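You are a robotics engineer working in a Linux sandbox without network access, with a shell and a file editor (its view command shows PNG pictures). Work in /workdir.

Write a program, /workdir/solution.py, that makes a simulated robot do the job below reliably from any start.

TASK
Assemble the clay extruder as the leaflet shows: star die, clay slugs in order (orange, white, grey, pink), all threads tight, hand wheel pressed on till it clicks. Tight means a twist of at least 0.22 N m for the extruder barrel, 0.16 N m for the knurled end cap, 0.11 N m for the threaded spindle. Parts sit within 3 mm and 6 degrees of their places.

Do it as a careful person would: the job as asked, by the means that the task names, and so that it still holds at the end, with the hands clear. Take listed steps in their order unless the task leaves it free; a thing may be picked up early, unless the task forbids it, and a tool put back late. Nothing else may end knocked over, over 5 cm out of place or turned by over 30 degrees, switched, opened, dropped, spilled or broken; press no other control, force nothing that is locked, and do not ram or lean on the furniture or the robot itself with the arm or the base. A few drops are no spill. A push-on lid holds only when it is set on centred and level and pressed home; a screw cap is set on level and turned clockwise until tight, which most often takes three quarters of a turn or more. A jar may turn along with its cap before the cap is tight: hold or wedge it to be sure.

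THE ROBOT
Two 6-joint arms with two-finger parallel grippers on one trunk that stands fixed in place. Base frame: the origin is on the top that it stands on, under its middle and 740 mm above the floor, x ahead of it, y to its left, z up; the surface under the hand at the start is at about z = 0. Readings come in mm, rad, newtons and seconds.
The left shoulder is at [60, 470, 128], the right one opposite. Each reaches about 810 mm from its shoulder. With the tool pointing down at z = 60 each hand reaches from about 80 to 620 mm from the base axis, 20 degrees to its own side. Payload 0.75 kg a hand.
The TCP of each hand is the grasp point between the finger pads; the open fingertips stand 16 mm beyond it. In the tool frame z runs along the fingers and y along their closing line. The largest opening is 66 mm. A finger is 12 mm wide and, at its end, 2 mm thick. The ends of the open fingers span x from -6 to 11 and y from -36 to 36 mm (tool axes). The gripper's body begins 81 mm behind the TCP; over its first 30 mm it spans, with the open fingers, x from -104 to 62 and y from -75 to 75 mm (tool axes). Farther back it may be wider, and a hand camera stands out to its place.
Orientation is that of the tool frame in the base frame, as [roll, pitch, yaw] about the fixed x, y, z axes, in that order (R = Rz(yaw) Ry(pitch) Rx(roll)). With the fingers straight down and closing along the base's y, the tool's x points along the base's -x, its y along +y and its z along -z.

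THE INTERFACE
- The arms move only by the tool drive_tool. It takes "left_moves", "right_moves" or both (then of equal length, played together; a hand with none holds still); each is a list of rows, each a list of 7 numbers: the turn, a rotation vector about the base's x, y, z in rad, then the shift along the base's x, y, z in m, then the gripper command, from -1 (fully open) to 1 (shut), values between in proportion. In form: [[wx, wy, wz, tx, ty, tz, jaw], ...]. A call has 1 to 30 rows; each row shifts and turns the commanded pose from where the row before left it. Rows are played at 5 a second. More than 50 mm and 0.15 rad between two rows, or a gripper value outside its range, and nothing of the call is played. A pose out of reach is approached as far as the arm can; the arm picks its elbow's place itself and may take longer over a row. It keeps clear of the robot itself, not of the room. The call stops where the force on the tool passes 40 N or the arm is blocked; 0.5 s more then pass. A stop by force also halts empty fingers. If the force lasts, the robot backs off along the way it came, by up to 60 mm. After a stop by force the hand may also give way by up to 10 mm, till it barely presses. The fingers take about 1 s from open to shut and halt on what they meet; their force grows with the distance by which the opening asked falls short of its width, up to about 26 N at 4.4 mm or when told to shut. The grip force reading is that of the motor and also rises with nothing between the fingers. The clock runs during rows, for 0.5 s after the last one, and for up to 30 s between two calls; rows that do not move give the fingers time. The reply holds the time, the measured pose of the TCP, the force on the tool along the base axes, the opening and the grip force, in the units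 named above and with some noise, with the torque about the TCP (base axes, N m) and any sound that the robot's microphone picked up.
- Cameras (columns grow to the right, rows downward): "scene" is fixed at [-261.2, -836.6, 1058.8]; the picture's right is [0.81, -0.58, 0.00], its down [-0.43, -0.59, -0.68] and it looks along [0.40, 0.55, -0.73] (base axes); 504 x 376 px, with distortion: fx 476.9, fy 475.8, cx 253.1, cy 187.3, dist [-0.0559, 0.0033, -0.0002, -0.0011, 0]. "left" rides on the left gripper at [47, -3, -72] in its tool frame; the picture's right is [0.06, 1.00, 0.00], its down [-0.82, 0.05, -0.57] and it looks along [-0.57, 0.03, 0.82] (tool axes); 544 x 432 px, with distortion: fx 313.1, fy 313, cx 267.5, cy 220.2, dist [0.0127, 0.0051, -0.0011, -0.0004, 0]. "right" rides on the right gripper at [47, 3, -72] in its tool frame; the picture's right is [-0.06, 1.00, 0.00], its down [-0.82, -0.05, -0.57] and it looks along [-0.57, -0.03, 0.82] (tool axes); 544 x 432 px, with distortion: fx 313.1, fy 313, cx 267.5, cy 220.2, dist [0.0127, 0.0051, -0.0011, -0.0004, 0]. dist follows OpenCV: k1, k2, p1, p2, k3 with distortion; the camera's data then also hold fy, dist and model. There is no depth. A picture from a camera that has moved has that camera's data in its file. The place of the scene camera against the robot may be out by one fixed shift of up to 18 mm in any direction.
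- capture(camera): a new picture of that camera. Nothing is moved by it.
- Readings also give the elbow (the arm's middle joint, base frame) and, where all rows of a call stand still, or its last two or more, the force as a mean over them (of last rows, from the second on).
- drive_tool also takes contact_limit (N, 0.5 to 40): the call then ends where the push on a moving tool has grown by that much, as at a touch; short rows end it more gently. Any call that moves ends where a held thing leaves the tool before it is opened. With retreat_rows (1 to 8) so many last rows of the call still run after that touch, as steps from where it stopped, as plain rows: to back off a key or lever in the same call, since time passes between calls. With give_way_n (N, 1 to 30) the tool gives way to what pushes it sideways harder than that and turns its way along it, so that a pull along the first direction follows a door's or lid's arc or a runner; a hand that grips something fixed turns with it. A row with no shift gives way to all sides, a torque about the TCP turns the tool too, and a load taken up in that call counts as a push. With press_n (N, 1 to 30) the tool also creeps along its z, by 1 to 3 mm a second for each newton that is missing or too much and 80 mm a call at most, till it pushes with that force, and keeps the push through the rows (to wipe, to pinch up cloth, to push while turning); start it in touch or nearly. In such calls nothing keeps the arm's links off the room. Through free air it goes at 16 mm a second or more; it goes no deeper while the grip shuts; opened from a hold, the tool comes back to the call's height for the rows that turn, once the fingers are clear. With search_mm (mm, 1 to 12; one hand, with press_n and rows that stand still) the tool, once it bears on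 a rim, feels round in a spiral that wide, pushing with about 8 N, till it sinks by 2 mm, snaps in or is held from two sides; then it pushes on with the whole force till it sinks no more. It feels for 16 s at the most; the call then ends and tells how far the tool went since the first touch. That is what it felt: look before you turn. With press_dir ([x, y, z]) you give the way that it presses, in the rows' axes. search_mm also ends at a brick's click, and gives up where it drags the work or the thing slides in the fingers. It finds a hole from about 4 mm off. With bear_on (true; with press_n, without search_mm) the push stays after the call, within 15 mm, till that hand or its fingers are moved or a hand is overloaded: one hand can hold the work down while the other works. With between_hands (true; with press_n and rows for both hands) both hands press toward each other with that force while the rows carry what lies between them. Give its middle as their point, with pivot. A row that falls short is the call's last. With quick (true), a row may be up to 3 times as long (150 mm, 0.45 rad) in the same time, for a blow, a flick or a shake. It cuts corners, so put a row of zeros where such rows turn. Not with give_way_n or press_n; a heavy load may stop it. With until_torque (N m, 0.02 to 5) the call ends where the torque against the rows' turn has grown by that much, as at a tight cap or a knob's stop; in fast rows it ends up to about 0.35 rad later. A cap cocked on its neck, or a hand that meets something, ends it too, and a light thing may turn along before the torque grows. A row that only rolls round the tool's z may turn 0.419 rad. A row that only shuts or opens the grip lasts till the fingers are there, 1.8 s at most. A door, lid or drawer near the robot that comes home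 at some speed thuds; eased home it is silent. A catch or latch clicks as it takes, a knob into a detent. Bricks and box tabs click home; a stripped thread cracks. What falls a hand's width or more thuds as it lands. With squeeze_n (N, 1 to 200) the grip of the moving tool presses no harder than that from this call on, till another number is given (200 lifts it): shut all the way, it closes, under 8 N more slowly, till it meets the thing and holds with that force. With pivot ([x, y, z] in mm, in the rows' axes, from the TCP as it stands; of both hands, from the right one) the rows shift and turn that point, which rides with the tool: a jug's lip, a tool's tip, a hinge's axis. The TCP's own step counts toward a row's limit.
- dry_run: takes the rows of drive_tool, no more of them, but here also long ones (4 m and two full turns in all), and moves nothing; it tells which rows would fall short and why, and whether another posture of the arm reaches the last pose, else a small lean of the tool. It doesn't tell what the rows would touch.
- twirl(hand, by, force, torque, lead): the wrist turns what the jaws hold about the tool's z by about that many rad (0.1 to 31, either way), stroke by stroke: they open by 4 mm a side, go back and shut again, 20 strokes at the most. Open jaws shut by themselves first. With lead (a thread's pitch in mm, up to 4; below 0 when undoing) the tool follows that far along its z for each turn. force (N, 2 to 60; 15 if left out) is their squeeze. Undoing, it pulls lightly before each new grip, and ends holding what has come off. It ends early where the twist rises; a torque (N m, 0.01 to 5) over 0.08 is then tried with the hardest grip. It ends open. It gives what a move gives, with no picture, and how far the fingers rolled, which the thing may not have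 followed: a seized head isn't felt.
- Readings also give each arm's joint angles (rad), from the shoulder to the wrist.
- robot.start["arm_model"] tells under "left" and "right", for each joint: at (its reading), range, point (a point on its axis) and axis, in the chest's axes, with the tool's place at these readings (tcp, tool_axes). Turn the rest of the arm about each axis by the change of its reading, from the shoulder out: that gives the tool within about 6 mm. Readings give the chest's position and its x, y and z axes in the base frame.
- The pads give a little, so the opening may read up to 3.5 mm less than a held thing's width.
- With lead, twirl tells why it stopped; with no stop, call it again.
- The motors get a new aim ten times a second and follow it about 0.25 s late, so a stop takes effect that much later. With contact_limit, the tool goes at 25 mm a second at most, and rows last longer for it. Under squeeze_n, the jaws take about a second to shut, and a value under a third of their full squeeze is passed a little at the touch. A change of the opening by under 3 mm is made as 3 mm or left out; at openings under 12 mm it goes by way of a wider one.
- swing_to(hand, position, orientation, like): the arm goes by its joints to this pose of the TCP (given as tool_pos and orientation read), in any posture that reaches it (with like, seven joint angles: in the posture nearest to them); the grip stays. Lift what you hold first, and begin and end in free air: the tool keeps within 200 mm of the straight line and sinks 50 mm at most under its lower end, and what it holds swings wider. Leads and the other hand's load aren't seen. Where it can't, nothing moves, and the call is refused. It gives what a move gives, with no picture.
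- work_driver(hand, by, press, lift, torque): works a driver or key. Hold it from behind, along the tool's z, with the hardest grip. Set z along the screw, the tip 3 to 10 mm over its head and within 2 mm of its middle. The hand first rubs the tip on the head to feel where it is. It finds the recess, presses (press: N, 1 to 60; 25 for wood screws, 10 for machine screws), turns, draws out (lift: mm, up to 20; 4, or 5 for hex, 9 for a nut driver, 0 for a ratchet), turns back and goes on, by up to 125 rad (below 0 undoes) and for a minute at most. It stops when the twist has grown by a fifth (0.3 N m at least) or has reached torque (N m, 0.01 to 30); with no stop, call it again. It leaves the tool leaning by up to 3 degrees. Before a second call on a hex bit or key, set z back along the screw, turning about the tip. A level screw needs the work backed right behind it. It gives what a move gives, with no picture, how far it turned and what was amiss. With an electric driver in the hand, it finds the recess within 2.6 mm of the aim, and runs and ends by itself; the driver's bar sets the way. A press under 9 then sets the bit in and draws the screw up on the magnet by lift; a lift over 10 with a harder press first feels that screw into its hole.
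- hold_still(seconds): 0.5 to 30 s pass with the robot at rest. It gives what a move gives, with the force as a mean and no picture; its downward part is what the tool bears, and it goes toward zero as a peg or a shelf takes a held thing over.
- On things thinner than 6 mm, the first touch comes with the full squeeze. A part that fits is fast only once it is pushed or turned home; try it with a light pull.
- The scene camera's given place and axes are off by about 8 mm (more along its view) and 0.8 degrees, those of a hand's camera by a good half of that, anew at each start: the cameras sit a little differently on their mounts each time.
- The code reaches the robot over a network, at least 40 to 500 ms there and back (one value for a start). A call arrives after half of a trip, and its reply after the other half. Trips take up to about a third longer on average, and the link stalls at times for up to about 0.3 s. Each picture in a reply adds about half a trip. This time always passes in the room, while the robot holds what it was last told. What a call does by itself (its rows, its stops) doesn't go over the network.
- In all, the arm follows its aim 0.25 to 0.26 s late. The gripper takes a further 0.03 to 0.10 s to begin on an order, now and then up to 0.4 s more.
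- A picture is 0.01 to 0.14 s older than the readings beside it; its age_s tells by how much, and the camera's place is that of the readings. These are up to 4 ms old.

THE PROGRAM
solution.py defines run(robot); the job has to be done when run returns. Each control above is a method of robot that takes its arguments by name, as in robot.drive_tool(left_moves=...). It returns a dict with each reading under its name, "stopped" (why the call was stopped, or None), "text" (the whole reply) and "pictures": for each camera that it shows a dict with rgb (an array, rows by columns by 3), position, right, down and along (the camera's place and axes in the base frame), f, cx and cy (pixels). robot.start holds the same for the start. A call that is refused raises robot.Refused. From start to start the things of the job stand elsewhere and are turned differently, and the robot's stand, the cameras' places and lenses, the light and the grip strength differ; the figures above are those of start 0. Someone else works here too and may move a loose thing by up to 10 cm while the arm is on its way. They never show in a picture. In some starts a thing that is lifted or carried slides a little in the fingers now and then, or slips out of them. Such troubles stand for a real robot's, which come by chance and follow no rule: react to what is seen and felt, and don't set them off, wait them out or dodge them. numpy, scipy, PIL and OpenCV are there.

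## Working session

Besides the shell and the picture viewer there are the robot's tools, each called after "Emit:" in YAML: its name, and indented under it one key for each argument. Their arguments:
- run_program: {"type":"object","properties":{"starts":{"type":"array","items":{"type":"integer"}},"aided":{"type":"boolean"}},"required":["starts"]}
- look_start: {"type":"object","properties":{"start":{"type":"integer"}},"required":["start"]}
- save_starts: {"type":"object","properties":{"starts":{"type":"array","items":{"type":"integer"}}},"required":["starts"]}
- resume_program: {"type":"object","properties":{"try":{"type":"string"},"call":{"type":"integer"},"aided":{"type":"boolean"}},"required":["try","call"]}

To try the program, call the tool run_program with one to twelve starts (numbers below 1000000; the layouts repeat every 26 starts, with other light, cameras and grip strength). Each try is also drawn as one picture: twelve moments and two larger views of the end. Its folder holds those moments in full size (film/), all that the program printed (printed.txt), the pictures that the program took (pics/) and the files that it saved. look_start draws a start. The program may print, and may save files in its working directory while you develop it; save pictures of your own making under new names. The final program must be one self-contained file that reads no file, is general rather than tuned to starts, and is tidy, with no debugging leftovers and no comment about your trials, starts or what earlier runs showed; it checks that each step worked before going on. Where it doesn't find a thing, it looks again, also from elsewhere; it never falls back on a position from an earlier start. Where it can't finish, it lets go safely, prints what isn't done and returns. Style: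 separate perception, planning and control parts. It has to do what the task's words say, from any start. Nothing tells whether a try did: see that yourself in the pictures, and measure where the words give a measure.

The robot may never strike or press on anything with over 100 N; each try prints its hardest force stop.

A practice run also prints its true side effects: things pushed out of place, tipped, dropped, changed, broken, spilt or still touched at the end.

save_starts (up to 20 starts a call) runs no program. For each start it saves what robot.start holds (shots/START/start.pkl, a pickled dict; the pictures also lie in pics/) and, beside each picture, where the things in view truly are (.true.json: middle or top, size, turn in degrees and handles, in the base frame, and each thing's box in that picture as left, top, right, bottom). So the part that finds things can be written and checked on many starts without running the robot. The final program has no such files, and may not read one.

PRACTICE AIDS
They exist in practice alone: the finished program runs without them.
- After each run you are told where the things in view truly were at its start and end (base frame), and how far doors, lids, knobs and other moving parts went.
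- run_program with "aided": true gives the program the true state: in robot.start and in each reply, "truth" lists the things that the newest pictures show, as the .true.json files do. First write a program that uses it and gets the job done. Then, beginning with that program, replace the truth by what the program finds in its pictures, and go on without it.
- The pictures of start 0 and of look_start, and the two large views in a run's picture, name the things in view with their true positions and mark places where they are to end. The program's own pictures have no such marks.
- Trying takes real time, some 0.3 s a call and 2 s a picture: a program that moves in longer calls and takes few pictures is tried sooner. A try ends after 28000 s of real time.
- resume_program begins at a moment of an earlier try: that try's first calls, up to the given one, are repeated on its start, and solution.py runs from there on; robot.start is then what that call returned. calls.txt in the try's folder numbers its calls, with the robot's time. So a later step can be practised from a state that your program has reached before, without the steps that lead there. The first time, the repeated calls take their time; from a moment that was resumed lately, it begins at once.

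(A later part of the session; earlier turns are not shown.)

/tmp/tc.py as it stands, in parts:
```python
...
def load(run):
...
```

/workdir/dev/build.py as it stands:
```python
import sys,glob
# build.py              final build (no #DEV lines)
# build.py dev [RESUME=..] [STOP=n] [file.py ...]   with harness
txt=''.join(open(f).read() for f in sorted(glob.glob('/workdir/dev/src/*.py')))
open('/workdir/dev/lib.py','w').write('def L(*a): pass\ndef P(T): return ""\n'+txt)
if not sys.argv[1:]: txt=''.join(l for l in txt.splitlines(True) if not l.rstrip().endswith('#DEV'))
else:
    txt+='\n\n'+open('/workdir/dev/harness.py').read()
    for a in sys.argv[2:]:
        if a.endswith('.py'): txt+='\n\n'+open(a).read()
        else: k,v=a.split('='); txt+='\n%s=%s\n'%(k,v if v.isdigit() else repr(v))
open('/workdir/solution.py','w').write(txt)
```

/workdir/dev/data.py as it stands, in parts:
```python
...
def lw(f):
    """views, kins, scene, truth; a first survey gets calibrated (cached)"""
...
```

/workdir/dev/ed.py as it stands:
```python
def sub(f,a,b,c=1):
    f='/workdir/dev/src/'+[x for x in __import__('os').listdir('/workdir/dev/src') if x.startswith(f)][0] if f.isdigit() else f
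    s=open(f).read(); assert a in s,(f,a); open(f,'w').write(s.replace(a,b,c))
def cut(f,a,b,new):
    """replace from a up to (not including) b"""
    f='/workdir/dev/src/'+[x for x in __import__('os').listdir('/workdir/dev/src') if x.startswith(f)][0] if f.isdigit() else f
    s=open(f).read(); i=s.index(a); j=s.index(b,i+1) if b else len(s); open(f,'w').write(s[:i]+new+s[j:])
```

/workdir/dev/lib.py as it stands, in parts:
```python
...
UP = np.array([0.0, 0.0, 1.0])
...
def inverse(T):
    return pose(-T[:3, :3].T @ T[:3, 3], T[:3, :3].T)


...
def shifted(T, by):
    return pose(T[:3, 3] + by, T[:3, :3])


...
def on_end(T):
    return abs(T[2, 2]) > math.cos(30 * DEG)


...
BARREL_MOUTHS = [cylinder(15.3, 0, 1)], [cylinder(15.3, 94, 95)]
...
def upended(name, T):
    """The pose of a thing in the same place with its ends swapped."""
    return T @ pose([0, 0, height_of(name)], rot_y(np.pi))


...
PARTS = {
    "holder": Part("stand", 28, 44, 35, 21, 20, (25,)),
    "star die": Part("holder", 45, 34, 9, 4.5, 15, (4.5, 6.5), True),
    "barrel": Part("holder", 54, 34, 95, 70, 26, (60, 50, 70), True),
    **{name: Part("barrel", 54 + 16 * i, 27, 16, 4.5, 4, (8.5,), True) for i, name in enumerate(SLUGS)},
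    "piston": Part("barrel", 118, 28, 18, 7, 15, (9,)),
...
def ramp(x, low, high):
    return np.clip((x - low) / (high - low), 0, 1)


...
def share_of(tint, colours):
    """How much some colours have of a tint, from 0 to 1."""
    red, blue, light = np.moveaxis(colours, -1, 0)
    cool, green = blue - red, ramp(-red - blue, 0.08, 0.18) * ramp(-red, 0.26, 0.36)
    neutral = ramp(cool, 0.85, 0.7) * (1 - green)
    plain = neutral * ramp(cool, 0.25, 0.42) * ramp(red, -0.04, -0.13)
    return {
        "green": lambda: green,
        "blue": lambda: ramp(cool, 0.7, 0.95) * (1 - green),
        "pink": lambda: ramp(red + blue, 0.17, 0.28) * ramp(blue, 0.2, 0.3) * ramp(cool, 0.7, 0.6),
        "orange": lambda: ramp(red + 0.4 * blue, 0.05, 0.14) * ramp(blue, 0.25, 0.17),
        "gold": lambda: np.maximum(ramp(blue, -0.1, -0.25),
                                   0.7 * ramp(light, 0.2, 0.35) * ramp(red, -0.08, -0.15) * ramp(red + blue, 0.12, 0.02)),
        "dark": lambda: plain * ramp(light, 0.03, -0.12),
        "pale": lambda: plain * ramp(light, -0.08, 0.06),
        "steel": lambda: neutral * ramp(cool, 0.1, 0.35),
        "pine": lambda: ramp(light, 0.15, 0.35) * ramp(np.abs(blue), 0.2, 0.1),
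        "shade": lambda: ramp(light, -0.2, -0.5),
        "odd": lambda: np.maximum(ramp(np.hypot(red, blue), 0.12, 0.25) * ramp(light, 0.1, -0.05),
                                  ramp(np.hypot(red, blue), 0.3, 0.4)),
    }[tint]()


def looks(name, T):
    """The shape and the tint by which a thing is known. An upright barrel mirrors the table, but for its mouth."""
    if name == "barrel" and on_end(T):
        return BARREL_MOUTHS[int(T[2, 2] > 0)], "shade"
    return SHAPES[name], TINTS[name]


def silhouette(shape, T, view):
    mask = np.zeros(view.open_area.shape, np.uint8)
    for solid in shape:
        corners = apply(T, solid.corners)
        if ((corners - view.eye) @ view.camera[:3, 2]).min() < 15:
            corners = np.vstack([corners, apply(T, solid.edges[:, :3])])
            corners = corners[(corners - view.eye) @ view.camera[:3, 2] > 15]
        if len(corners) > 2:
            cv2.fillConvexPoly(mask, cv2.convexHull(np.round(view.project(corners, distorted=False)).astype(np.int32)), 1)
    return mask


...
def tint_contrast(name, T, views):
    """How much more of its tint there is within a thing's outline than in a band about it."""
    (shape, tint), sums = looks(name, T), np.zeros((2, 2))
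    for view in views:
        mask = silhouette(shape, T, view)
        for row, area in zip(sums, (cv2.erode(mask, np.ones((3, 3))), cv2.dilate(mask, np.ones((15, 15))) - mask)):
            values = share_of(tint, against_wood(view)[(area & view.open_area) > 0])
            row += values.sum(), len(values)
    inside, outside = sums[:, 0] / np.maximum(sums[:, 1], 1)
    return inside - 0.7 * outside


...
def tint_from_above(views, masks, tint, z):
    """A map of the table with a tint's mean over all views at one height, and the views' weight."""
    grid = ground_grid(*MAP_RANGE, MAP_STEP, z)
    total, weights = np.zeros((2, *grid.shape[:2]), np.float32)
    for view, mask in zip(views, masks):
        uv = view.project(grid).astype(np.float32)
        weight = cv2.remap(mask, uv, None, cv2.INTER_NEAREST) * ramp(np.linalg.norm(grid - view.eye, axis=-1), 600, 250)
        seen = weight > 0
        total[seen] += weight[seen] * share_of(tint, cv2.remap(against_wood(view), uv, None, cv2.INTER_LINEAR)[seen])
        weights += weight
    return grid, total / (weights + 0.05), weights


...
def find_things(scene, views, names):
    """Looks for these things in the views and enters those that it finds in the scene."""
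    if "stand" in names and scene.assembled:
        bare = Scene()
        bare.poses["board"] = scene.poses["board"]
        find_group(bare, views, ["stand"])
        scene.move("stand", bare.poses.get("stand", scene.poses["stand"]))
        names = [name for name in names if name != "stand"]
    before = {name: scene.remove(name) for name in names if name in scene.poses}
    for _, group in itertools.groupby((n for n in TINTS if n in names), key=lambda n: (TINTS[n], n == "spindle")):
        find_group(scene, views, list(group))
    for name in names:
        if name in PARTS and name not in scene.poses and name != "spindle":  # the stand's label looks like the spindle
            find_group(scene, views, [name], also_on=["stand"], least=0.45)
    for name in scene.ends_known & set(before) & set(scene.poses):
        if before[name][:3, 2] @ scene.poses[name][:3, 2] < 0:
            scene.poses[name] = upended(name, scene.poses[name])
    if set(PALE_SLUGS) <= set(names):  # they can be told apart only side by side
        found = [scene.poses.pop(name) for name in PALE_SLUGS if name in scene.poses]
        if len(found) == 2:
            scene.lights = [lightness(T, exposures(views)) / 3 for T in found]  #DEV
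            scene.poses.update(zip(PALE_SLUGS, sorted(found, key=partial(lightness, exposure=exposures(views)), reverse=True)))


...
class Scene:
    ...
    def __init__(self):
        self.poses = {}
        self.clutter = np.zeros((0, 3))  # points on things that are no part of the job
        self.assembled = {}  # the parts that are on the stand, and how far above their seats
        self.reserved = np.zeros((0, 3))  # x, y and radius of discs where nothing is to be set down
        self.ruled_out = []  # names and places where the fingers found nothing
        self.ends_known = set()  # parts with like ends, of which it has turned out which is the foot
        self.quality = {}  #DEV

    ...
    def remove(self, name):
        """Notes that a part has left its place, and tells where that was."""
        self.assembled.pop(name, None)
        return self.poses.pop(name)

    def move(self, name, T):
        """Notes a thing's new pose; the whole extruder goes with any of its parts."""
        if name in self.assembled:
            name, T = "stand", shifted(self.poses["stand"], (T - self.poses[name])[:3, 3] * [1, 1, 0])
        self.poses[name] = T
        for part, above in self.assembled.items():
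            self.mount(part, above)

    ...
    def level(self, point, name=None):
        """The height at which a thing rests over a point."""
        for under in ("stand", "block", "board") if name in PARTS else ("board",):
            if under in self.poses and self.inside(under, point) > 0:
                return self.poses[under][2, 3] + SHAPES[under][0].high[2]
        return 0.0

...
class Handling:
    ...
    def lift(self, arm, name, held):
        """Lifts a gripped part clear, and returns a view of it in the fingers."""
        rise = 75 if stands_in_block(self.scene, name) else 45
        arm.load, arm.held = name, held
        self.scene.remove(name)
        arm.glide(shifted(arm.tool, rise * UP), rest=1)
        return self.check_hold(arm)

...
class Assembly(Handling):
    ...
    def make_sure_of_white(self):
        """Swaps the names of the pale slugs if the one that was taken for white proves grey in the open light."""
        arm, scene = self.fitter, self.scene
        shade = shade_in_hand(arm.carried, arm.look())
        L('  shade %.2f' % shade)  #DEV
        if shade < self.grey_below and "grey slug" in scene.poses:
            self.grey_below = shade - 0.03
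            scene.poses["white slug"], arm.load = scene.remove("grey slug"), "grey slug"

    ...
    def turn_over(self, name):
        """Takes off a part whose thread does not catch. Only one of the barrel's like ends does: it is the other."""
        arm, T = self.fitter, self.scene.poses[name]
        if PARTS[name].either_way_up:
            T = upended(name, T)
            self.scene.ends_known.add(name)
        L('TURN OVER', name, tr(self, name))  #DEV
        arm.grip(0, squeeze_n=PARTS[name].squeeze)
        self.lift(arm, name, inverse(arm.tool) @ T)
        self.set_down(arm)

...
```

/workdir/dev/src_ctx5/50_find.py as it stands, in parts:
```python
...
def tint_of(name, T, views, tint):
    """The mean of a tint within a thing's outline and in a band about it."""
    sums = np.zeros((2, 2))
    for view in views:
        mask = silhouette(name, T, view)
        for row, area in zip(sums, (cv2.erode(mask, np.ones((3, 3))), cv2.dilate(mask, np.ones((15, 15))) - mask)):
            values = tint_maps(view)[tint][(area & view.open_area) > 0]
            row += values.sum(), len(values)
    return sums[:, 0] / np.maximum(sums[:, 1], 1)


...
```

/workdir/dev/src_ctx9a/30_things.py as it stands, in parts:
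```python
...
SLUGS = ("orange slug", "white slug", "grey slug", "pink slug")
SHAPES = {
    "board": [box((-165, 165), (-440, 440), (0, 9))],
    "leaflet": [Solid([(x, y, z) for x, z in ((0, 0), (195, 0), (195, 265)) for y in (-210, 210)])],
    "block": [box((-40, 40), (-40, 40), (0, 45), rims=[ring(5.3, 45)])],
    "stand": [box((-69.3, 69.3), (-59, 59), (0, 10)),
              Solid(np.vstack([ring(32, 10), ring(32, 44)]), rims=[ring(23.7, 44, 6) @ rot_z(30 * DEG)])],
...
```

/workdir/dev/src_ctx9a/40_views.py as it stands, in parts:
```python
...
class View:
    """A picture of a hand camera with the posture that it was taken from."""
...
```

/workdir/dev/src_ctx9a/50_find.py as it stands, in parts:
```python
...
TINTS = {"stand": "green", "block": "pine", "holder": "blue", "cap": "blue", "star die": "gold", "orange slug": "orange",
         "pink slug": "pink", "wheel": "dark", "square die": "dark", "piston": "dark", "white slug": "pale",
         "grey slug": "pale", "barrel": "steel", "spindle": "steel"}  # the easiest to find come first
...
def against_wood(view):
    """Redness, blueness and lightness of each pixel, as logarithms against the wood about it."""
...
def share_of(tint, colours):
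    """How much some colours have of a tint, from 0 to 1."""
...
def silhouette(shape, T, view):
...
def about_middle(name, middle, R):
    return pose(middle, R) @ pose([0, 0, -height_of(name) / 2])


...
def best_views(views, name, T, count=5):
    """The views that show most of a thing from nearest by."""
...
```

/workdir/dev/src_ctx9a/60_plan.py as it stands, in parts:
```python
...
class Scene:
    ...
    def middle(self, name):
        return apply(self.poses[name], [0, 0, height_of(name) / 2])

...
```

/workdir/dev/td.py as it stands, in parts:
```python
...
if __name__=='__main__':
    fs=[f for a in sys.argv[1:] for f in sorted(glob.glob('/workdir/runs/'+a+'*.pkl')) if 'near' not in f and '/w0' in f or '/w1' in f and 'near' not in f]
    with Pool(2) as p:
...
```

```bash
cd /workdir/dev && sed -n 205,297p ../runs/045_start36/log.txt | grep -v "fits\|settle\|in hand" | cut -c1-220; ls ../runs/045_start36/w*; cat a3.py
```

```text
hover orange slug right [171.5  -3.   75.6] tilt 0.2 yaw -99.1 seen [169.4  -0.3   0. ] tilt 0.0 yaw 81.3 moved [-0.56  0.41  0.02] q 0.91 T[170, -2, 8] y-162 t0 [0, 16]
  gripped 26.5 5.7 held [ 1.4  0.  20.8] tilt 0.2 yaw 179.9 T[172, -2, 8] y-162 t0 [0, 16]
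  aim barrel [ 279.9 -131.1   63.7] tilt 0.0 yaw 90.1 moved [ 0.32 -0.14  0.17] 0.76 T[280, -133, 110] y58 t0 [63, 158]
  lowered tool [ 278.7 -131.5  176.4] tilt 2.9 yaw -120.1 F [0.7, 0.8, 0.1] M [-0.02, 0.0, 0.0] op 26.2
  TRUTH MOVED orange slug [279.0, -133.0, 162.0] 3 -> [280.0, -133.0, 71.0] 0 calls 466 467
  peek orange slug T[280, -133, 71] y169 t0 [63, 79]
  in tube orange slug [ 0.5 -0.5 -3. ] 0.84
CHECKPOINT s06 call 470 t 876.4 cpu 52 00:49:29
DONE put the orange slug in
hover white slug right [ 246.7 -394.8   86.3] tilt 0.8 yaw -156.1 seen [ 246.6 -398.     9.7] tilt 0.0 yaw 23.9 moved [0.2  0.25 0.19] q 1.06 T[245, -400, 17] y-12 t0 [9, 25]
  gripped 26.7 4.6 held [ 1.6 -0.7 21.5] tilt 0.4 yaw 179.9 T[245, -400, 17] y-12 t0 [9, 25]
  aim barrel [ 280.2 -131.3   63.9] tilt 0.0 yaw 90.1 moved [ 0.27 -0.16  0.33] 0.77 T[280, -133, 110] y59 t0 [63, 158]
  shade 0.14
  lowered tool [ 280.8 -131.2  176.5] tilt 1.6 yaw -120.6 F [1.1, 0.7, 0.7] M [-0.01, 0.05, 0.04] op 26.5
  TRUTH MOVED white slug [281.0, -133.0, 163.0] 2 -> [280.0, -133.0, 87.0] 0 calls 487 488
  peek white slug T[280, -133, 87] y9 t0 [79, 95]
  in tube white slug [ 0.5  0.5 -2. ] 0.86
CHECKPOINT s07 call 491 t 914.9 cpu 53 00:50:13
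DONE put the white slug in
relay grey slug tool [380.5 174.9  29.8] tilt 0.0 yaw 132.0 held [ 1.5  0.  20.5] tilt 0.0 yaw 180.0 51
hover grey slug left [377.5 175.7  81.8] tilt 0.8 yaw 132.1 seen [379.4 176.5   9.2] tilt 0.0 yaw -47.9 moved [-0.16  0.47 -0.07] q 0.53 T[197, -104, 13] y-115 t31 [-3, 30]
  gripped 26.5 4.1 held [ 1.6 -0.5 20.2] tilt 0.2 yaw -179.9 T[197, -104, 13] y-115 t31 [-3, 30]
set down grey slug standing [170.   0.   0.] tilt 0.0 yaw -74.9 [169.9   0.1  19.4] tilt 1.5 yaw 105.0
hover grey slug right [170.8   3.   74.5] tilt 0.3 yaw -98.3 seen [168.3   3.8  -0. ] tilt 0.0 yaw 81.1 moved [-1.74  2.25 -0.05] q 0.00 T[197, -104, 13] y-115 t31 [-3, 30]
FOUND shift [0.16 1.73 0.  ] grey slug q0.73 !![-27. 103.  -5.] at [170.   1.   8.]
hover grey slug right [169.7  -0.2  73.4] tilt 0.6 yaw -108.0 seen [168.4   4.2   0.1] tilt 0.0 yaw 72.0 moved [-1.39  3.13  0.04] q 0.00 T[197, -104, 13] y-115 t31 [-3, 30]
FOUND shift [0.16 1.73 0.  ] grey slug q0.67 
relay grey slug tool [ 192.5 -105.3   24.7] tilt 31.3 yaw -179.4 held [ 1.5  0.  20.5] tilt 0.0 yaw 180.0 51
hover grey slug right [ 164.3 -105.1   71.8] tilt 30.9 yaw -179.6 seen [ 200.8 -102.3    6.8] tilt 31.3 yaw 0.9 moved [-1.12  2.99  0.38] q 0.84 T[197, -104, 13] y-115 t31 [-3, 30]
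  gripped 26.7 4.2 held [ 0.6  0.8 20.1] tilt 0.2 yaw -179.7 T[196, -106, 13] y-115 t31 [-3, 29]
set down grey slug standing [ 310. -300.    9.] tilt 0.0 yaw 29.2 [ 310.6 -299.5   28.8] tilt 1.9 yaw -150.0
hover grey slug right [ 311.4 -298.1   86.4] tilt 0.4 yaw -150.7 seen [ 311.3 -298.9    8.8] tilt 0.0 yaw 29.3 moved [-0.07 -0.02 -0.24] q 0.73 T[310, -301, 17] y-89 t0 [9, 25]
  gripped 26.7 3.3 held [ 2.5 -0.9 22.2] tilt 0.5 yaw -179.9 T[311, -301, 17] y-89 t0 [9, 25]
  aim barrel [ 280.1 -131.2   63.8] tilt 0.0 yaw 90.1 moved [-0.1   0.06  0.19] 0.79 T[280, -133, 110] y59 t0 [63, 158]
  lowered tool [ 279.3 -131.6  177.8] tilt 1.6 yaw -120.0 F [-0.6, 1.3, 0.3] M [-0.04, 0.04, -0.01] op 26.7
  TRUTH MOVED grey slug [280.0, -133.0, 165.0] 2 -> [280.0, -133.0, 103.0] 0 calls 559 560
  peek grey slug T[280, -133, 103] y-53 t0 [95, 111]
  in tube grey slug [ 0.5  0.5 -2. ] 0.82
CHECKPOINT s08 call 563 t 1070.5 cpu 59 00:52:49
DONE put the grey slug in
../runs/045_start36/w001_survey.pkl
../runs/045_start36/w002_again.pkl
../runs/045_start36/w003_again.pkl
../runs/045_start36/w008_near.pkl
../runs/045_start36/w028_recover.pkl
../runs/045_start36/w029_again.pkl
../runs/045_start36/w030_again.pkl
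../runs/045_start36/w069_near.pkl
../runs/045_start36/w071_near.pkl
../runs/045_start36/w082_recover.pkl
from data import *
views,kins,sc,truth=lw(sys.argv[1]); n=sys.argv[2]
sh=np.median([sc.middle(k)-truth[k]['centre'] for k in sc.poses if k in truth and k in TINTS],0)
c=np.array(truth[n]['centre'])+sh*[1,1,0]; print(truth[n],sh)
vs=[v for v in views if v.shows(v.project(c[None]))[0]]
vs=sorted(vs,key=lambda v:np.linalg.norm(v.eye-c))[:8]
sheet([crop(v,c,float(sys.argv[3]) if sys.argv[3:] else 80,300) for v in vs],4)
```

```bash
cd /workdir/dev && python3 a3.py 045_start36/w028 "pink slug" 50 && cp ../out/a.png ../out/b.png && python3 a3.py 045_start36/w028 "grey slug" 50 && python3 -c "
import cv2,numpy as np
cv2.imwrite('/workdir/out/a.png',np.vstack([cv2.imread('/workdir/out/b.png'),cv2.imread('/workdir/out/a.png')[:300]]))"
```

```text
{'name': 'pink clay slug', 'centre': [381.0, 176.0, 17.0], 'size': [27.0, 27.0, 16.0], 'yaw': 17.0, 'tilt': 0, 'foot_top_z': [9.0, 25.0], 'call': 253} [0.99 2.86 0.03]
{'name': 'grey clay slug', 'centre': [197.0, -104.0, 13.0], 'size': [27.0, 27.0, 16.0], 'yaw': -115.0, 'tilt': 32, 'foot_top_z': [-3.0, 30.0], 'call': 253} [0.99 2.86 0.03]
```

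View /workdir/out/a.png

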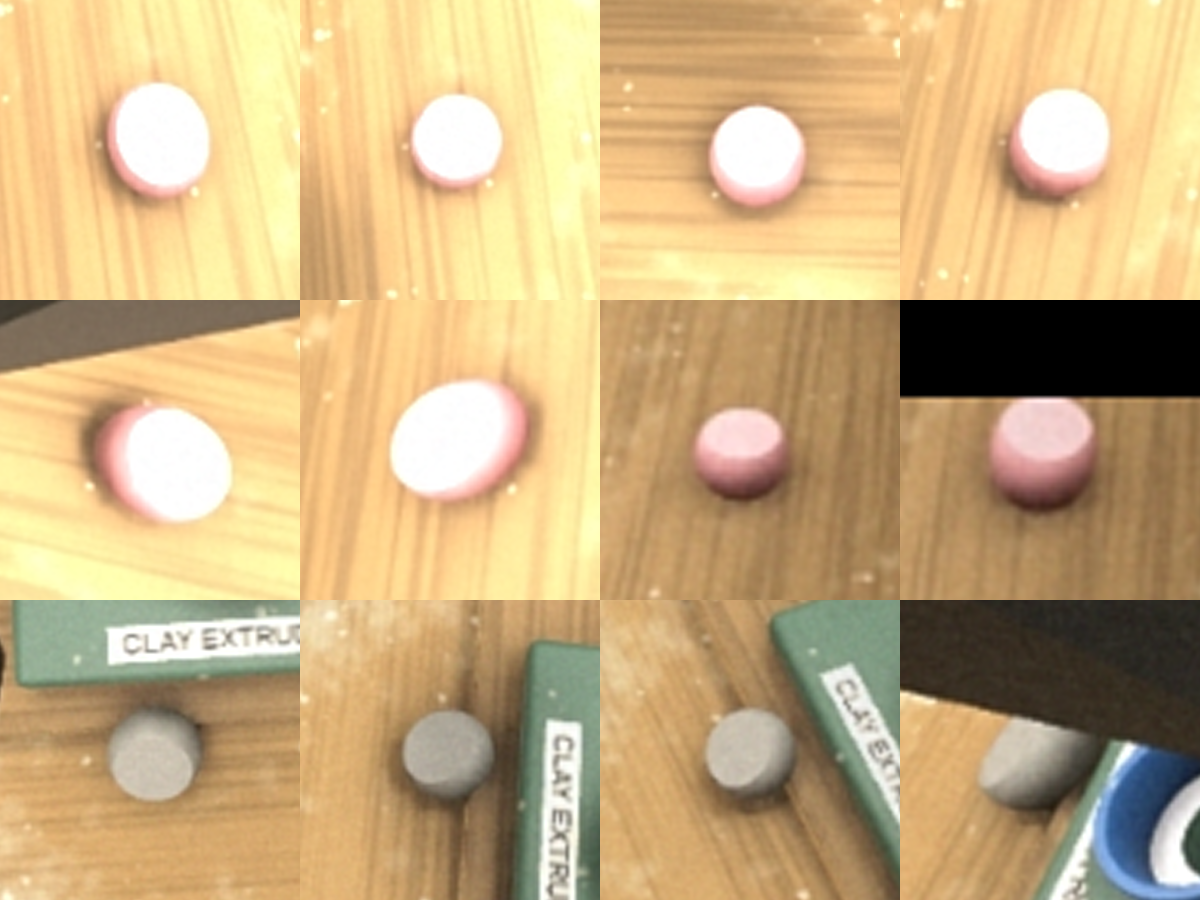

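```bash
cd /workdir/dev && cat td.py; nproc; ls /workdir/runs/*/w001_survey.pkl | sed 's#/workdir/runs/##; s#/w001.*##' | tr '\n' ' '; sed -n 1,75p src/40_views.py
```

```text
from data import *
from multiprocessing import Pool
cv2.setNumThreads(1)
def check(sc,truth,names):
    names=[n for n in names if n in truth]
    d={n:sc.middle(n)-truth[n]['centre'] for n in names if n in sc.poses}
    sh=np.median(list(d.values()),0)*[1,1,0]; o=[]
    for n in names:
        if n not in d: o.append(n+' MISSING'); continue
        e=d[n]-sh; t=np.degrees(tilt_of(sc.poses[n])); tt=truth[n]['tilt']; bad=np.linalg.norm(e)>9 or min(abs(t-tt),abs(180-t-tt))>6
        if bad or sc.quality.get(n,1)<LOW: o.append('%s%s q%.2f %s'%('!!' if bad else '',n,sc.quality.get(n,0),'%s t%d/%d'%(np.round(e),t,tt) if bad else ''))
    return '; '.join(o)
LOW=0.4
def setup(f):
    V,k,sc,truth=lw(f)
    if f.endswith('survey.pkl'): sc.poses['board']=find_board(sc.specks,V)
    if 'leaflet' not in sc.poses:
        l=find_leaflet(V)
        if l is not None: sc.poses['leaflet']=l
    sc.quality={}
    return V,sc,truth
def rivals(sc,truth):
    o={}
    for n,T,q in sc.fits:
        m=apply(T,[0,0,height_of(n)/2]); near=min(truth,key=lambda k:np.linalg.norm(m-truth[k]['centre'])); d=np.linalg.norm(m-truth[near]['centre'])
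        if (d>20 or TINTS.get(near)!=TINTS[n]) and q>0.35: o[n]=max(o.get(n,(0,)),(round(q,2),near if d<40 else str(np.round(m))))
    return ' RIVALS '+' '.join('%s %s %s,'%(n,*v) for n,v in o.items()) if o else ''
def one(f):
    V,sc,truth=setup(f); t1=time.time(); names=sc.loose()
    for n in names:
        if n!='stand' or not sc.assembled: sc.poses.pop(n,None)
    find_things(sc,V,names); t2=time.time(); sc.clutter=find_clutter(sc,V)
    pickle.dump(sc.__dict__,open(f[:-4]+'.sc','wb'))
    return '%s %.0fs %s %s c%d'%(f[14:].split('_s')[0]+'_'+f.split('start')[1][:-4].replace('_again','').replace('_survey',''),t2-t1,check(sc,truth,names)+rivals(sc,truth),np.abs(np.diff(sc.__dict__.get('lights',[0,0]))),len(sc.clutter)//3)
if __name__=='__main__':
    fs=[f for a in sys.argv[1:] for f in sorted(glob.glob('/workdir/runs/'+a+'*.pkl')) if 'near' not in f and '/w0' in f or '/w1' in f and 'near' not in f]
    with Pool(2) as p:
        for r in p.imap(one,fs): print(r,flush=True)
2
036_start0 036_start9 037_start1 037_start10 037_start11 037_start13 037_start15 037_start19 037_start22 037_start24 037_start4 037_start6 037_start8 039_start1 039_start10 039_start11 039_start12 039_start2 039_start3 039_start4 039_start5 039_start6 039_start7 039_start8 039_start9 040_start13 040_start15 040_start16 040_start18 040_start20 040_start21 040_start3 040_start8 045_start26 045_start27 045_start28 045_start30 045_start31 045_start32 045_start33 045_start34 045_start35 045_start36 045_start37 045_start38 
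# ======================================================================================
# Perception: pictures and self-calibration
# ======================================================================================


def sample(image, uv):
    """Bilinear lookup at pixel places of any shape."""
    flat = np.asarray(uv, np.float32).reshape(-1, 2)
    rows = np.resize(flat, (-(-len(flat) // 1024), 1024, 2))
    values = cv2.remap(image, rows, None, cv2.INTER_LINEAR, borderMode=cv2.BORDER_REPLICATE)
    return values.reshape(-1, *image.shape[2:])[:len(flat)].reshape(*np.shape(uv)[:-1], *image.shape[2:])


def ground_grid(x_range, y_range, step, z):
    x, y = np.meshgrid(np.arange(*x_range, step), np.arange(*y_range, step), indexing="ij")
    return np.stack([x, y, np.full(x.shape, z)], -1).astype(np.float32)


class View:
    """A picture of a hand camera with the posture that it was taken from."""

    def __init__(self, picture, kin, read_joints, opening):
        self.rgb = np.ascontiguousarray(picture["rgb"])
        self.focal = np.array([picture["f"], picture.get("fy", picture["f"])])
        self.middle = np.array([picture["cx"], picture["cy"]]) - 0.5
        self.dist = np.array(picture.get("dist", np.zeros(5)), float)
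        self.kin, self.read_joints, self.opening = kin, read_joints, opening
        self.smooth = cv2.GaussianBlur(self.rgb.astype(np.float32), (0, 0), 0.8)
        self.slopes = [cv2.Scharr(self.smooth, -1, *way, scale=1 / 32) for way in ((1, 0), (0, 1))]
        self.colours = None
        self.place()

    def place(self):
        """Takes over the arm's present calibration and masks the fingers."""
        self.tool = self.kin.tool(self.read_joints + self.kin.offsets)
        self.camera = self.tool @ self.kin.mount
        self.eye = self.camera[:3, 3]
        self.open_area = np.ones(self.rgb.shape[:2], np.uint8)
        front, tip_front, tip_back, back = FINGER_OUTLINE
        outline = np.array([front + 0.7 * (front - tip_front), tip_front, tip_back, back,
                            back + [0, 90, 0], front + [-12, 90, -30]]) + [0, self.opening / 2, 0]
        for side in (1, -1):
            corners = self.project(apply(self.tool, outline * [1, side, 1]), distorted=False)
            cv2.fillPoly(self.open_area, [np.round(corners).astype(np.int32)], 0)
        self.open_area = cv2.erode(self.open_area, np.ones((7, 7)), borderValue=0)

    def project(self, points, camera=None, distorted=True):
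        camera = self.camera if camera is None else camera
        local = (points - camera[:3, 3]) @ camera[:3, :3]
        xy = local[..., :2] / np.maximum(local[..., 2:], 1e-3)
        if distorted:
            xy = np.clip(xy, -3, 3)
            x, y = xy[..., 0], xy[..., 1]
            k1, k2, p1, p2, _ = self.dist
            r = x * x + y * y
            gain = 1 + r * (k1 + k2 * r)
            xy = np.stack([x * gain + 2 * p1 * x * y + p2 * (r + 2 * x * x),
                           y * gain + 2 * p2 * x * y + p1 * (r + 2 * y * y)], -1)
        return xy * self.focal + self.middle

    def directions(self, uv):
        """Unit rays through pixels, in the camera's own axes."""
        K = np.array([[self.focal[0], 0, self.middle[0]], [0, self.focal[1], self.middle[1]], [0, 0, 1]])
        xy = cv2.undistortPoints(np.asarray(uv, float).reshape(-1, 1, 2), K, self.dist).reshape(-1, 2)
        return unit(np.c_[xy, np.ones(len(xy))])

    def shows(self, uv):
        return sample(self.open_area, uv) > 0


def finger_edges(view, mount):
    """Pixels along both fingers' outlines and the outward normals there."""
    points, ahead, signs = [], [], []
    for side in (1, -1):
```

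```bash
cd /workdir/dev && python3 - <<'EOF'
from ed import *
sub('/workdir/dev/td.py',"    V,k,sc,truth=lw(f)\n","""    V,k,sc,truth=lw(f)
    G=float(os.environ.get('GAIN',1))
    if G!=1: V=[View(dict(rgb=np.clip(v.rgb*G,0,255).astype(np.uint8),f=v.focal[0],fy=v.focal[1],cx=v.middle[0]+.5,cy=v.middle[1]+.5,dist=v.dist),v.kin,v.read_joints,v.opening) for v in V]
""")
EOF
python3 build.py dev; time python3 td.py 036_*/w001 037_*/w001 040_*/w001 045_*/w001 2>&1 | sed 's/ RIVALS.*\[/ [/' | cut -c1-250 > /tmp/base.txt; cat /tmp/base.txt
```

```text
036_0/w001 12s !!orange slug q0.48 [-1. -0. -5.] t0/27 [0.17] c91
036_9/w001 11s  [0.24] c37
037_1/w001 11s  [0.14] c37
037_10/w001 11s  [0.28] c58
037_11/w001 10s  [0.26] c46
037_13/w001 10s  [0.35] c56
037_15/w001 11s  [0.24] c43
037_19/w001 9s  [0.31] c33
037_22/w001 10s  [0.28] c48
037_24/w001 11s  [0.3] c28
037_4/w001 11s  [0.21] c89
037_6/w001 10s  [0.11] c22
037_8/w001 12s !!orange slug q0.61 [ 1. -0. -1.] t28/38 [0.29] c55
040_13/w001 11s  [0.35] c57
040_15/w001 11s  [0.24] c34
040_16/w001 11s  [0.29] c31
040_18/w001 12s  [0.3] c49
040_20/w001 12s  [0.17] c34
040_21/w001 11s  [0.32] c37
040_3/w001 12s  [0.22] c19
040_8/w001 11s !!orange slug q0.60 [ 1. -0. -1.] t28/38 [0.27] c59
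045_26/w001 11s  [0.12] c94
045_27/w001 11s  [0.28] c39
045_28/w001 11s  [0.33] c28
045_30/w001 11s  [0.38] c83
045_31/w001 10s  [0.32] c54
045_32/w001 11s  [0.32] c28
045_33/w001 10s  [0.32] c28
045_34/w001 12s !!orange slug q0.60 [ 1.  1. -2.] t22/38 [0.05] c85
045_35/w001 12s  [0.15] c84
045_36/w001 12s star die MISSING; orange slug q0.38 ; pink slug MISSING; !!grey slug q0.75 [183. 280.   4.] t0/32 [0.11] c40
045_37/w001 10s  [0.14] c42
045_38/w001 9s  [0.14] c34
real	4m28.151s
user	8m32.391s
sys	0m8.638s
```

```bash
cd /workdir/dev && cat > b2.py <<'EOF'
from td import *
def one(f):
    V,k,sc,truth=lw(f); sc.__dict__.update(pickle.load(open(f[:-4]+'.sc','rb')))
    sh=np.median([sc.middle(k)-truth[k]['centre'] for k in sc.poses if k in truth and k in TINTS],0)*[1,1,0]
    o=f.split('/')[3][:3]+'_'+f.split('start')[1].split('/')[0].ljust(2)
    for n in SLUGS+('star die',):
        if n not in truth: continue
        c=np.array(truth[n]['centre'])+sh
        T=next((sc.poses[m] for m in SLUGS+('star die',) if m in sc.poses and np.linalg.norm(sc.middle(m)-c)<8),about_middle(n,c,np.eye(3)))
        C=[];S=[]
        for v in best_views(V,n,T):
            m=(cv2.erode(silhouette(SHAPES[n],T,v),np.ones((3,3)))&v.open_area)>0
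            C.append(against_wood(v)[m]);S.append(v.smooth[m])
        C=np.vstack(C);S=np.vstack(S); ok=S[:,1]<235
        o+=' |%s %2d%%'%(n[:2],100*(1-ok.mean()))+''.join(' %s%2d'%(t[:2],min(99,100*share_of(t,C[ok]).mean())) if ok.any() else ' --' for t in (('orange','pink','pale') if n!='star die' else ('gold',)))
    return o
if __name__=='__main__':
    fs=[f for a in sys.argv[1:] for f in sorted(glob.glob('/workdir/runs/'+a+'*.pkl'))]
    with Pool(2) as p:
        for r in p.imap(one,fs): print(r,flush=True)
EOF
python3 b2.py 036_*/w001 037_*/w001 040_*/w001 045_*/w001
```

```text
036_0  |or  0% or97 pi 0 pa 0 |wh 45% or 0 pi 0 pa58 |gr 15% or 0 pi 0 pa57 |pi  0% or 1 pi96 pa 0 |st 46% go81
036_9  |or  0% or97 pi 0 pa 0 |wh 63% or 0 pi 0 pa71 |gr  0% or 0 pi 0 pa66 |pi  0% or 0 pi92 pa25 |st 51% go62
037_1  |or  0% or65 pi 0 pa 0 |wh 59% or 0 pi 0 pa61 |gr  0% or 0 pi 0 pa75 |pi  0% or 2 pi94 pa 3 |st 28% go94
037_10 |or  0% or99 pi 0 pa 0 |wh 34% or 0 pi 0 pa84 |gr  0% or 0 pi 0 pa67 |pi  0% or 0 pi98 pa 6 |st 30% go64
037_11 |or  0% or99 pi 0 pa 0 |wh  0% or 0 pi 0 pa93 |gr 30% or 0 pi 0 pa49 |pi  5% or 1 pi94 pa 3 |st 43% go84
037_13 |or  0% or69 pi 0 pa 0 |wh 82% or 0 pi 0 pa56 |gr 27% or 0 pi 0 pa53 |pi  0% or 2 pi95 pa 0 |st 21% go97
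037_15 |or  0% or99 pi 0 pa 0 |wh 59% or 0 pi 0 pa55 |gr  0% or 0 pi 0 pa79 |pi  0% or 0 pi96 pa20 |st 45% go78
037_19 |or  0% or98 pi 0 pa 0 |wh 43% or 0 pi 0 pa85 |gr  0% or 0 pi 0 pa71 |pi  0% or 2 pi94 pa 0 |st 13% go90
037_22 |or  0% or97 pi 0 pa 0 |wh 64% or 0 pi 0 pa60 |gr  0% or 0 pi 0 pa76 |pi  0% or 1 pi96 pa 0 |st 16% go96
037_24 |or  0% or96 pi 0 pa 0 |wh 70% or 0 pi 0 pa67 |gr  4% or 0 pi 0 pa71 |pi  0% or 1 pi96 pa 0 |st 49% go75
037_4  |or  0% or91 pi 0 pa 0 |wh 69% or 0 pi 0 pa61 |gr  0% or 0 pi 0 pa73 |pi  0% or 1 pi97 pa 0 |st 39% go75
037_6  |or  0% or98 pi 0 pa 0 |wh 74% or 0 pi 0 pa61 |gr  8% or 0 pi 0 pa65 |pi  0% or 2 pi94 pa 0 |st 39% go79
037_8  |or  0% or97 pi 0 pa 0 |wh 60% or 0 pi 0 pa54 |gr  0% or 0 pi 0 pa74 |pi  0% or 2 pi93 pa 0 |st 10% go86
040_13 |or  0% or69 pi 0 pa 0 |wh 82% or 0 pi 0 pa55 |gr 27% or 0 pi 0 pa54 |pi  0% or 1 pi96 pa 0 |st 21% go97
040_15 |or  0% or99 pi 0 pa 0 |wh 60% or 0 pi 0 pa55 |gr  0% or 0 pi 0 pa79 |pi  0% or 0 pi95 pa23 |st 45% go77
040_16 |or  0% or99 pi 0 pa 0 |wh 29% or 0 pi 0 pa91 |gr  0% or 0 pi 0 pa63 |pi  0% or 2 pi95 pa 0 |st  2% go99
040_18 |or  0% or99 pi 0 pa 0 |wh 59% or 0 pi 0 pa72 |gr  0% or 0 pi 0 pa79 |pi  0% or 1 pi96 pa 0 |st 33% go70
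040_20 |or  0% or95 pi 0 pa 0 |wh 47% or 0 pi 0 pa75 |gr  0% or 0 pi 0 pa73 |pi  0% or 1 pi85 pa37 |st  5% go98
040_21 |or  0% or99 pi 0 pa 0 |wh 59% or 0 pi 0 pa66 |gr  0% or 0 pi 0 pa74 |pi  0% or 2 pi94 pa 0 |st  0% go96
040_3  |or  0% or99 pi 0 pa 0 |wh 59% or 0 pi 0 pa59 |gr  0% or 0 pi 0 pa75 |pi  0% or 1 pi97 pa 8 |st 31% go72
040_8  |or  0% or97 pi 0 pa 0 |wh 60% or 0 pi 0 pa53 |gr  0% or 0 pi 0 pa74 |pi  0% or 3 pi93 pa 0 |st  9% go87
045_26 |or  0% or91 pi 0 pa 0 |wh 22% or 0 pi 0 pa71 |gr 13% or 0 pi 0 pa58 |pi  0% or 2 pi94 pa 0 |st 36% go75
045_27 |or  0% or92 pi 0 pa 0 |wh 64% or 0 pi 0 pa52 |gr  0% or 0 pi 0 pa73 |pi  0% or 2 pi94 pa 0 |st  0% go98
045_28 |or  0% or99 pi 0 pa 0 |wh 64% or 0 pi 0 pa74 |gr  0% or 0 pi 0 pa66 |pi  0% or 0 pi97 pa 0 |st 17% go97
045_30 |or  0% or99 pi 0 pa 0 |wh 29% or 0 pi 0 pa83 |gr  0% or 0 pi 0 pa72 |pi  0% or 0 pi98 pa 0 |st 36% go84
045_31 |or  0% or99 pi 0 pa 0 |wh 21% or 0 pi 0 pa88 |gr  0% or 0 pi 0 pa77 |pi  0% or 1 pi95 pa 0 |st 43% go86
045_32 |or  0% or98 pi 0 pa 0 |wh 75% or 0 pi 0 pa62 |gr  6% or 0 pi 0 pa65 |pi  0% or 2 pi95 pa 0 |st 36% go81
045_33 |or  0% or99 pi 0 pa 0 |wh 55% or 0 pi 0 pa78 |gr  0% or 0 pi 0 pa69 |pi  0% or 3 pi92 pa 0 |st  7% go96
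045_34 |or  0% or94 pi 0 pa 0 |wh 77% or 0 pi 0 pa45 |gr 25% or 0 pi 0 pa63 |pi  0% or 2 pi94 pa 0 |st 25% go77
045_35 |or 53% or75 pi 0 pa 0 |wh 81% or 0 pi 0 pa51 |gr 60% or 0 pi 0 pa23 |pi 73% or 5 pi80 pa 7 |st 57% go43
045_36 |or 58% or71 pi 0 pa 0 |wh 68% or 0 pi 0 pa70 |gr  8% or 0 pi 0 pa67 |pi 79% or 1 pi85 pa17 |st 73% go39
045_37 |or  0% or99 pi 0 pa 0 |wh 71% or 0 pi 0 pa62 |gr  0% or 0 pi 0 pa67 |pi  0% or 2 pi95 pa 0 |st  1% go98
045_38 |or  0% or96 pi 0 pa 0 |wh 54% or 0 pi 0 pa87 |gr  0% or 0 pi 0 pa73 |pi  0% or 2 pi95 pa 0 |st 14% go90
```

```bash
cd /workdir/dev && python3 - <<'EOF'
from ed import *
sub('40',"        self.colours = None\n","        self.unburnt = np.clip((245 - self.smooth[..., 1]) / 20, 0.04, 1)  # how far each pixel's colour can be trusted\n        self.colours = None\n")
cut('50',"def looks(name, T):","def silhouette",'''def looks(name, T, eye_height=np.inf):
    """The shape and the tint by which a thing is known. From above, an upright barrel mirrors the table, but for its mouth."""
    if name == "barrel" and on_end(T) and eye_height > 150:
        return BARREL_MOUTHS[int(T[2, 2] > 0)], "shade"
    return SHAPES[name], TINTS[name]


''')
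cut('50',"    (shape, tint), sums = looks(name, T), np.zeros((2, 2))","    inside, outside =",'''    sums = np.zeros((2, 2))
    for view in views:
        shape, tint = looks(name, T, view.eye[2])
        mask = silhouette(shape, T, view)
        for row, area in zip(sums, (cv2.erode(mask, np.ones((3, 3))), cv2.dilate(mask, np.ones((15, 15))) - mask)):
            area = (area & view.open_area) > 0
            row += view.unburnt[area] @ share_of(tint, against_wood(view)[area]), view.unburnt[area].sum()
''')
sub('50','''        seen = weight > 0
''','''        weight *= np.sqrt(cv2.remap(view.unburnt, uv, None, cv2.INTER_NEAREST))
        seen = weight > 0
''')
sub('50','''    cool, green = blue - red, ramp(-red - blue, 0.08, 0.18) * ramp(-red, 0.26, 0.36)
''','''    cool, green = blue - red, ramp(-red - blue, 0.08, 0.18) * ramp(-red, 0.26, 0.36)
''')
# ends memory
sub('60',"        self.ends_known = set()  # parts with like ends, of which it has turned out which is the foot\n","        self.ends_known = {}  # parts with like ends, of which it has turned out which is the foot, and their last axes\n")
sub('60','''        self.assembled.pop(name, None)
        return''','''        self.assembled.pop(name, None)
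        if name in self.ends_known:
            self.ends_known[name] = self.poses[name][:3, 2]
        return''')
sub('50',"    before = {name: scene.remove(name) for name in names if name in scene.poses}\n","    for name in set(names) & set(scene.poses):\n        scene.remove(name)\n")
sub('50','''    for name in scene.ends_known & set(before) & set(scene.poses):
        if before[name][:3, 2] @ scene.poses[name][:3, 2] < 0:
''','''    for name, axis in scene.ends_known.items():
        if name in names and name in scene.poses and axis @ scene.poses[name][:3, 2] < 0:
''')
sub('90','''        arm, T = self.fitter, self.scene.poses[name]
        if PARTS[name].either_way_up:
            T = upended(name, T)
            self.scene.ends_known.add(name)
''','''        arm, scene = self.fitter, self.scene
        if PARTS[name].either_way_up:
            scene.poses[name], scene.ends_known[name] = upended(name, scene.poses[name]), -UP
''')
sub('90',"self.lift(arm, name, inverse(arm.tool) @ T)","self.lift(arm, name, inverse(arm.tool) @ scene.poses[name])")
sub('60','''        self.poses[name] = T
        for part, above in self.assembled.items():''','''        self.poses[name] = shifted(T, (self.level(T[:3, 3]) - T[2, 3]) * UP)
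        for part, above in self.assembled.items():''')
EOF
grep -n "scene.move\|\.move(" src/*.py; grep -n "ends_known" src/*.py *.py | grep -v lib.py
```

```text
src/50_find.py:307:        scene.move("stand", bare.poses.get("stand", scene.poses["stand"]))
src/80_job.py:195:        scene.move(base, T)
src/90_assembly.py:41:        scene.move("stand", seen)
src/90_assembly.py:56:        scene.move("stand", shifted(seen, max(0.0, gone - POCKET_PLAY) * way))
src/50_find.py:316:    for name, axis in scene.ends_known.items():
src/60_plan.py:42:        self.ends_known = {}  # parts with like ends, of which it has turned out which is the foot, and their last axes
src/60_plan.py:62:        if name in self.ends_known:
src/60_plan.py:63:            self.ends_known[name] = self.poses[name][:3, 2]
src/60_plan.py:247:    if part.either_way_up and name not in scene.ends_known and not on_end(ends[0]):
src/90_assembly.py:245:            scene.poses[name], scene.ends_known[name] = upended(name, scene.poses[name]), -UP
e4.py:62:sub('50','''    if set(PALE_SLUGS) <= set(names):''','''    for name in scene.ends_known & set(before) & set(scene.poses):
e4.py:83:sub('60','''        self.quality = {}  #DEV''','''        self.ends_known = set()  # parts with like ends, of which it has turned out which is the foot
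e4.py:92:        ends.append(ends[0] @ pose([0, 0, part.height], rot_y(np.pi)))''','''    if part.either_way_up and name not in scene.ends_known and not on_end(ends[0]):
e4.py:309:            self.scene.ends_known.add(name)
tp.py:34:            if n=='barrel' and n not in sc.ends_known:
tp.py:35:                sc.ends_known.add(n); sc.remove(n); h=upended(n,held); o.append('(')
tp.py:46:        V,sc,truth=td.setup(f); sc.ends_known=set(); find_things(sc,V,sc.loose()); sc.clutter=find_clutter(sc,V); sc.fits=[]
```

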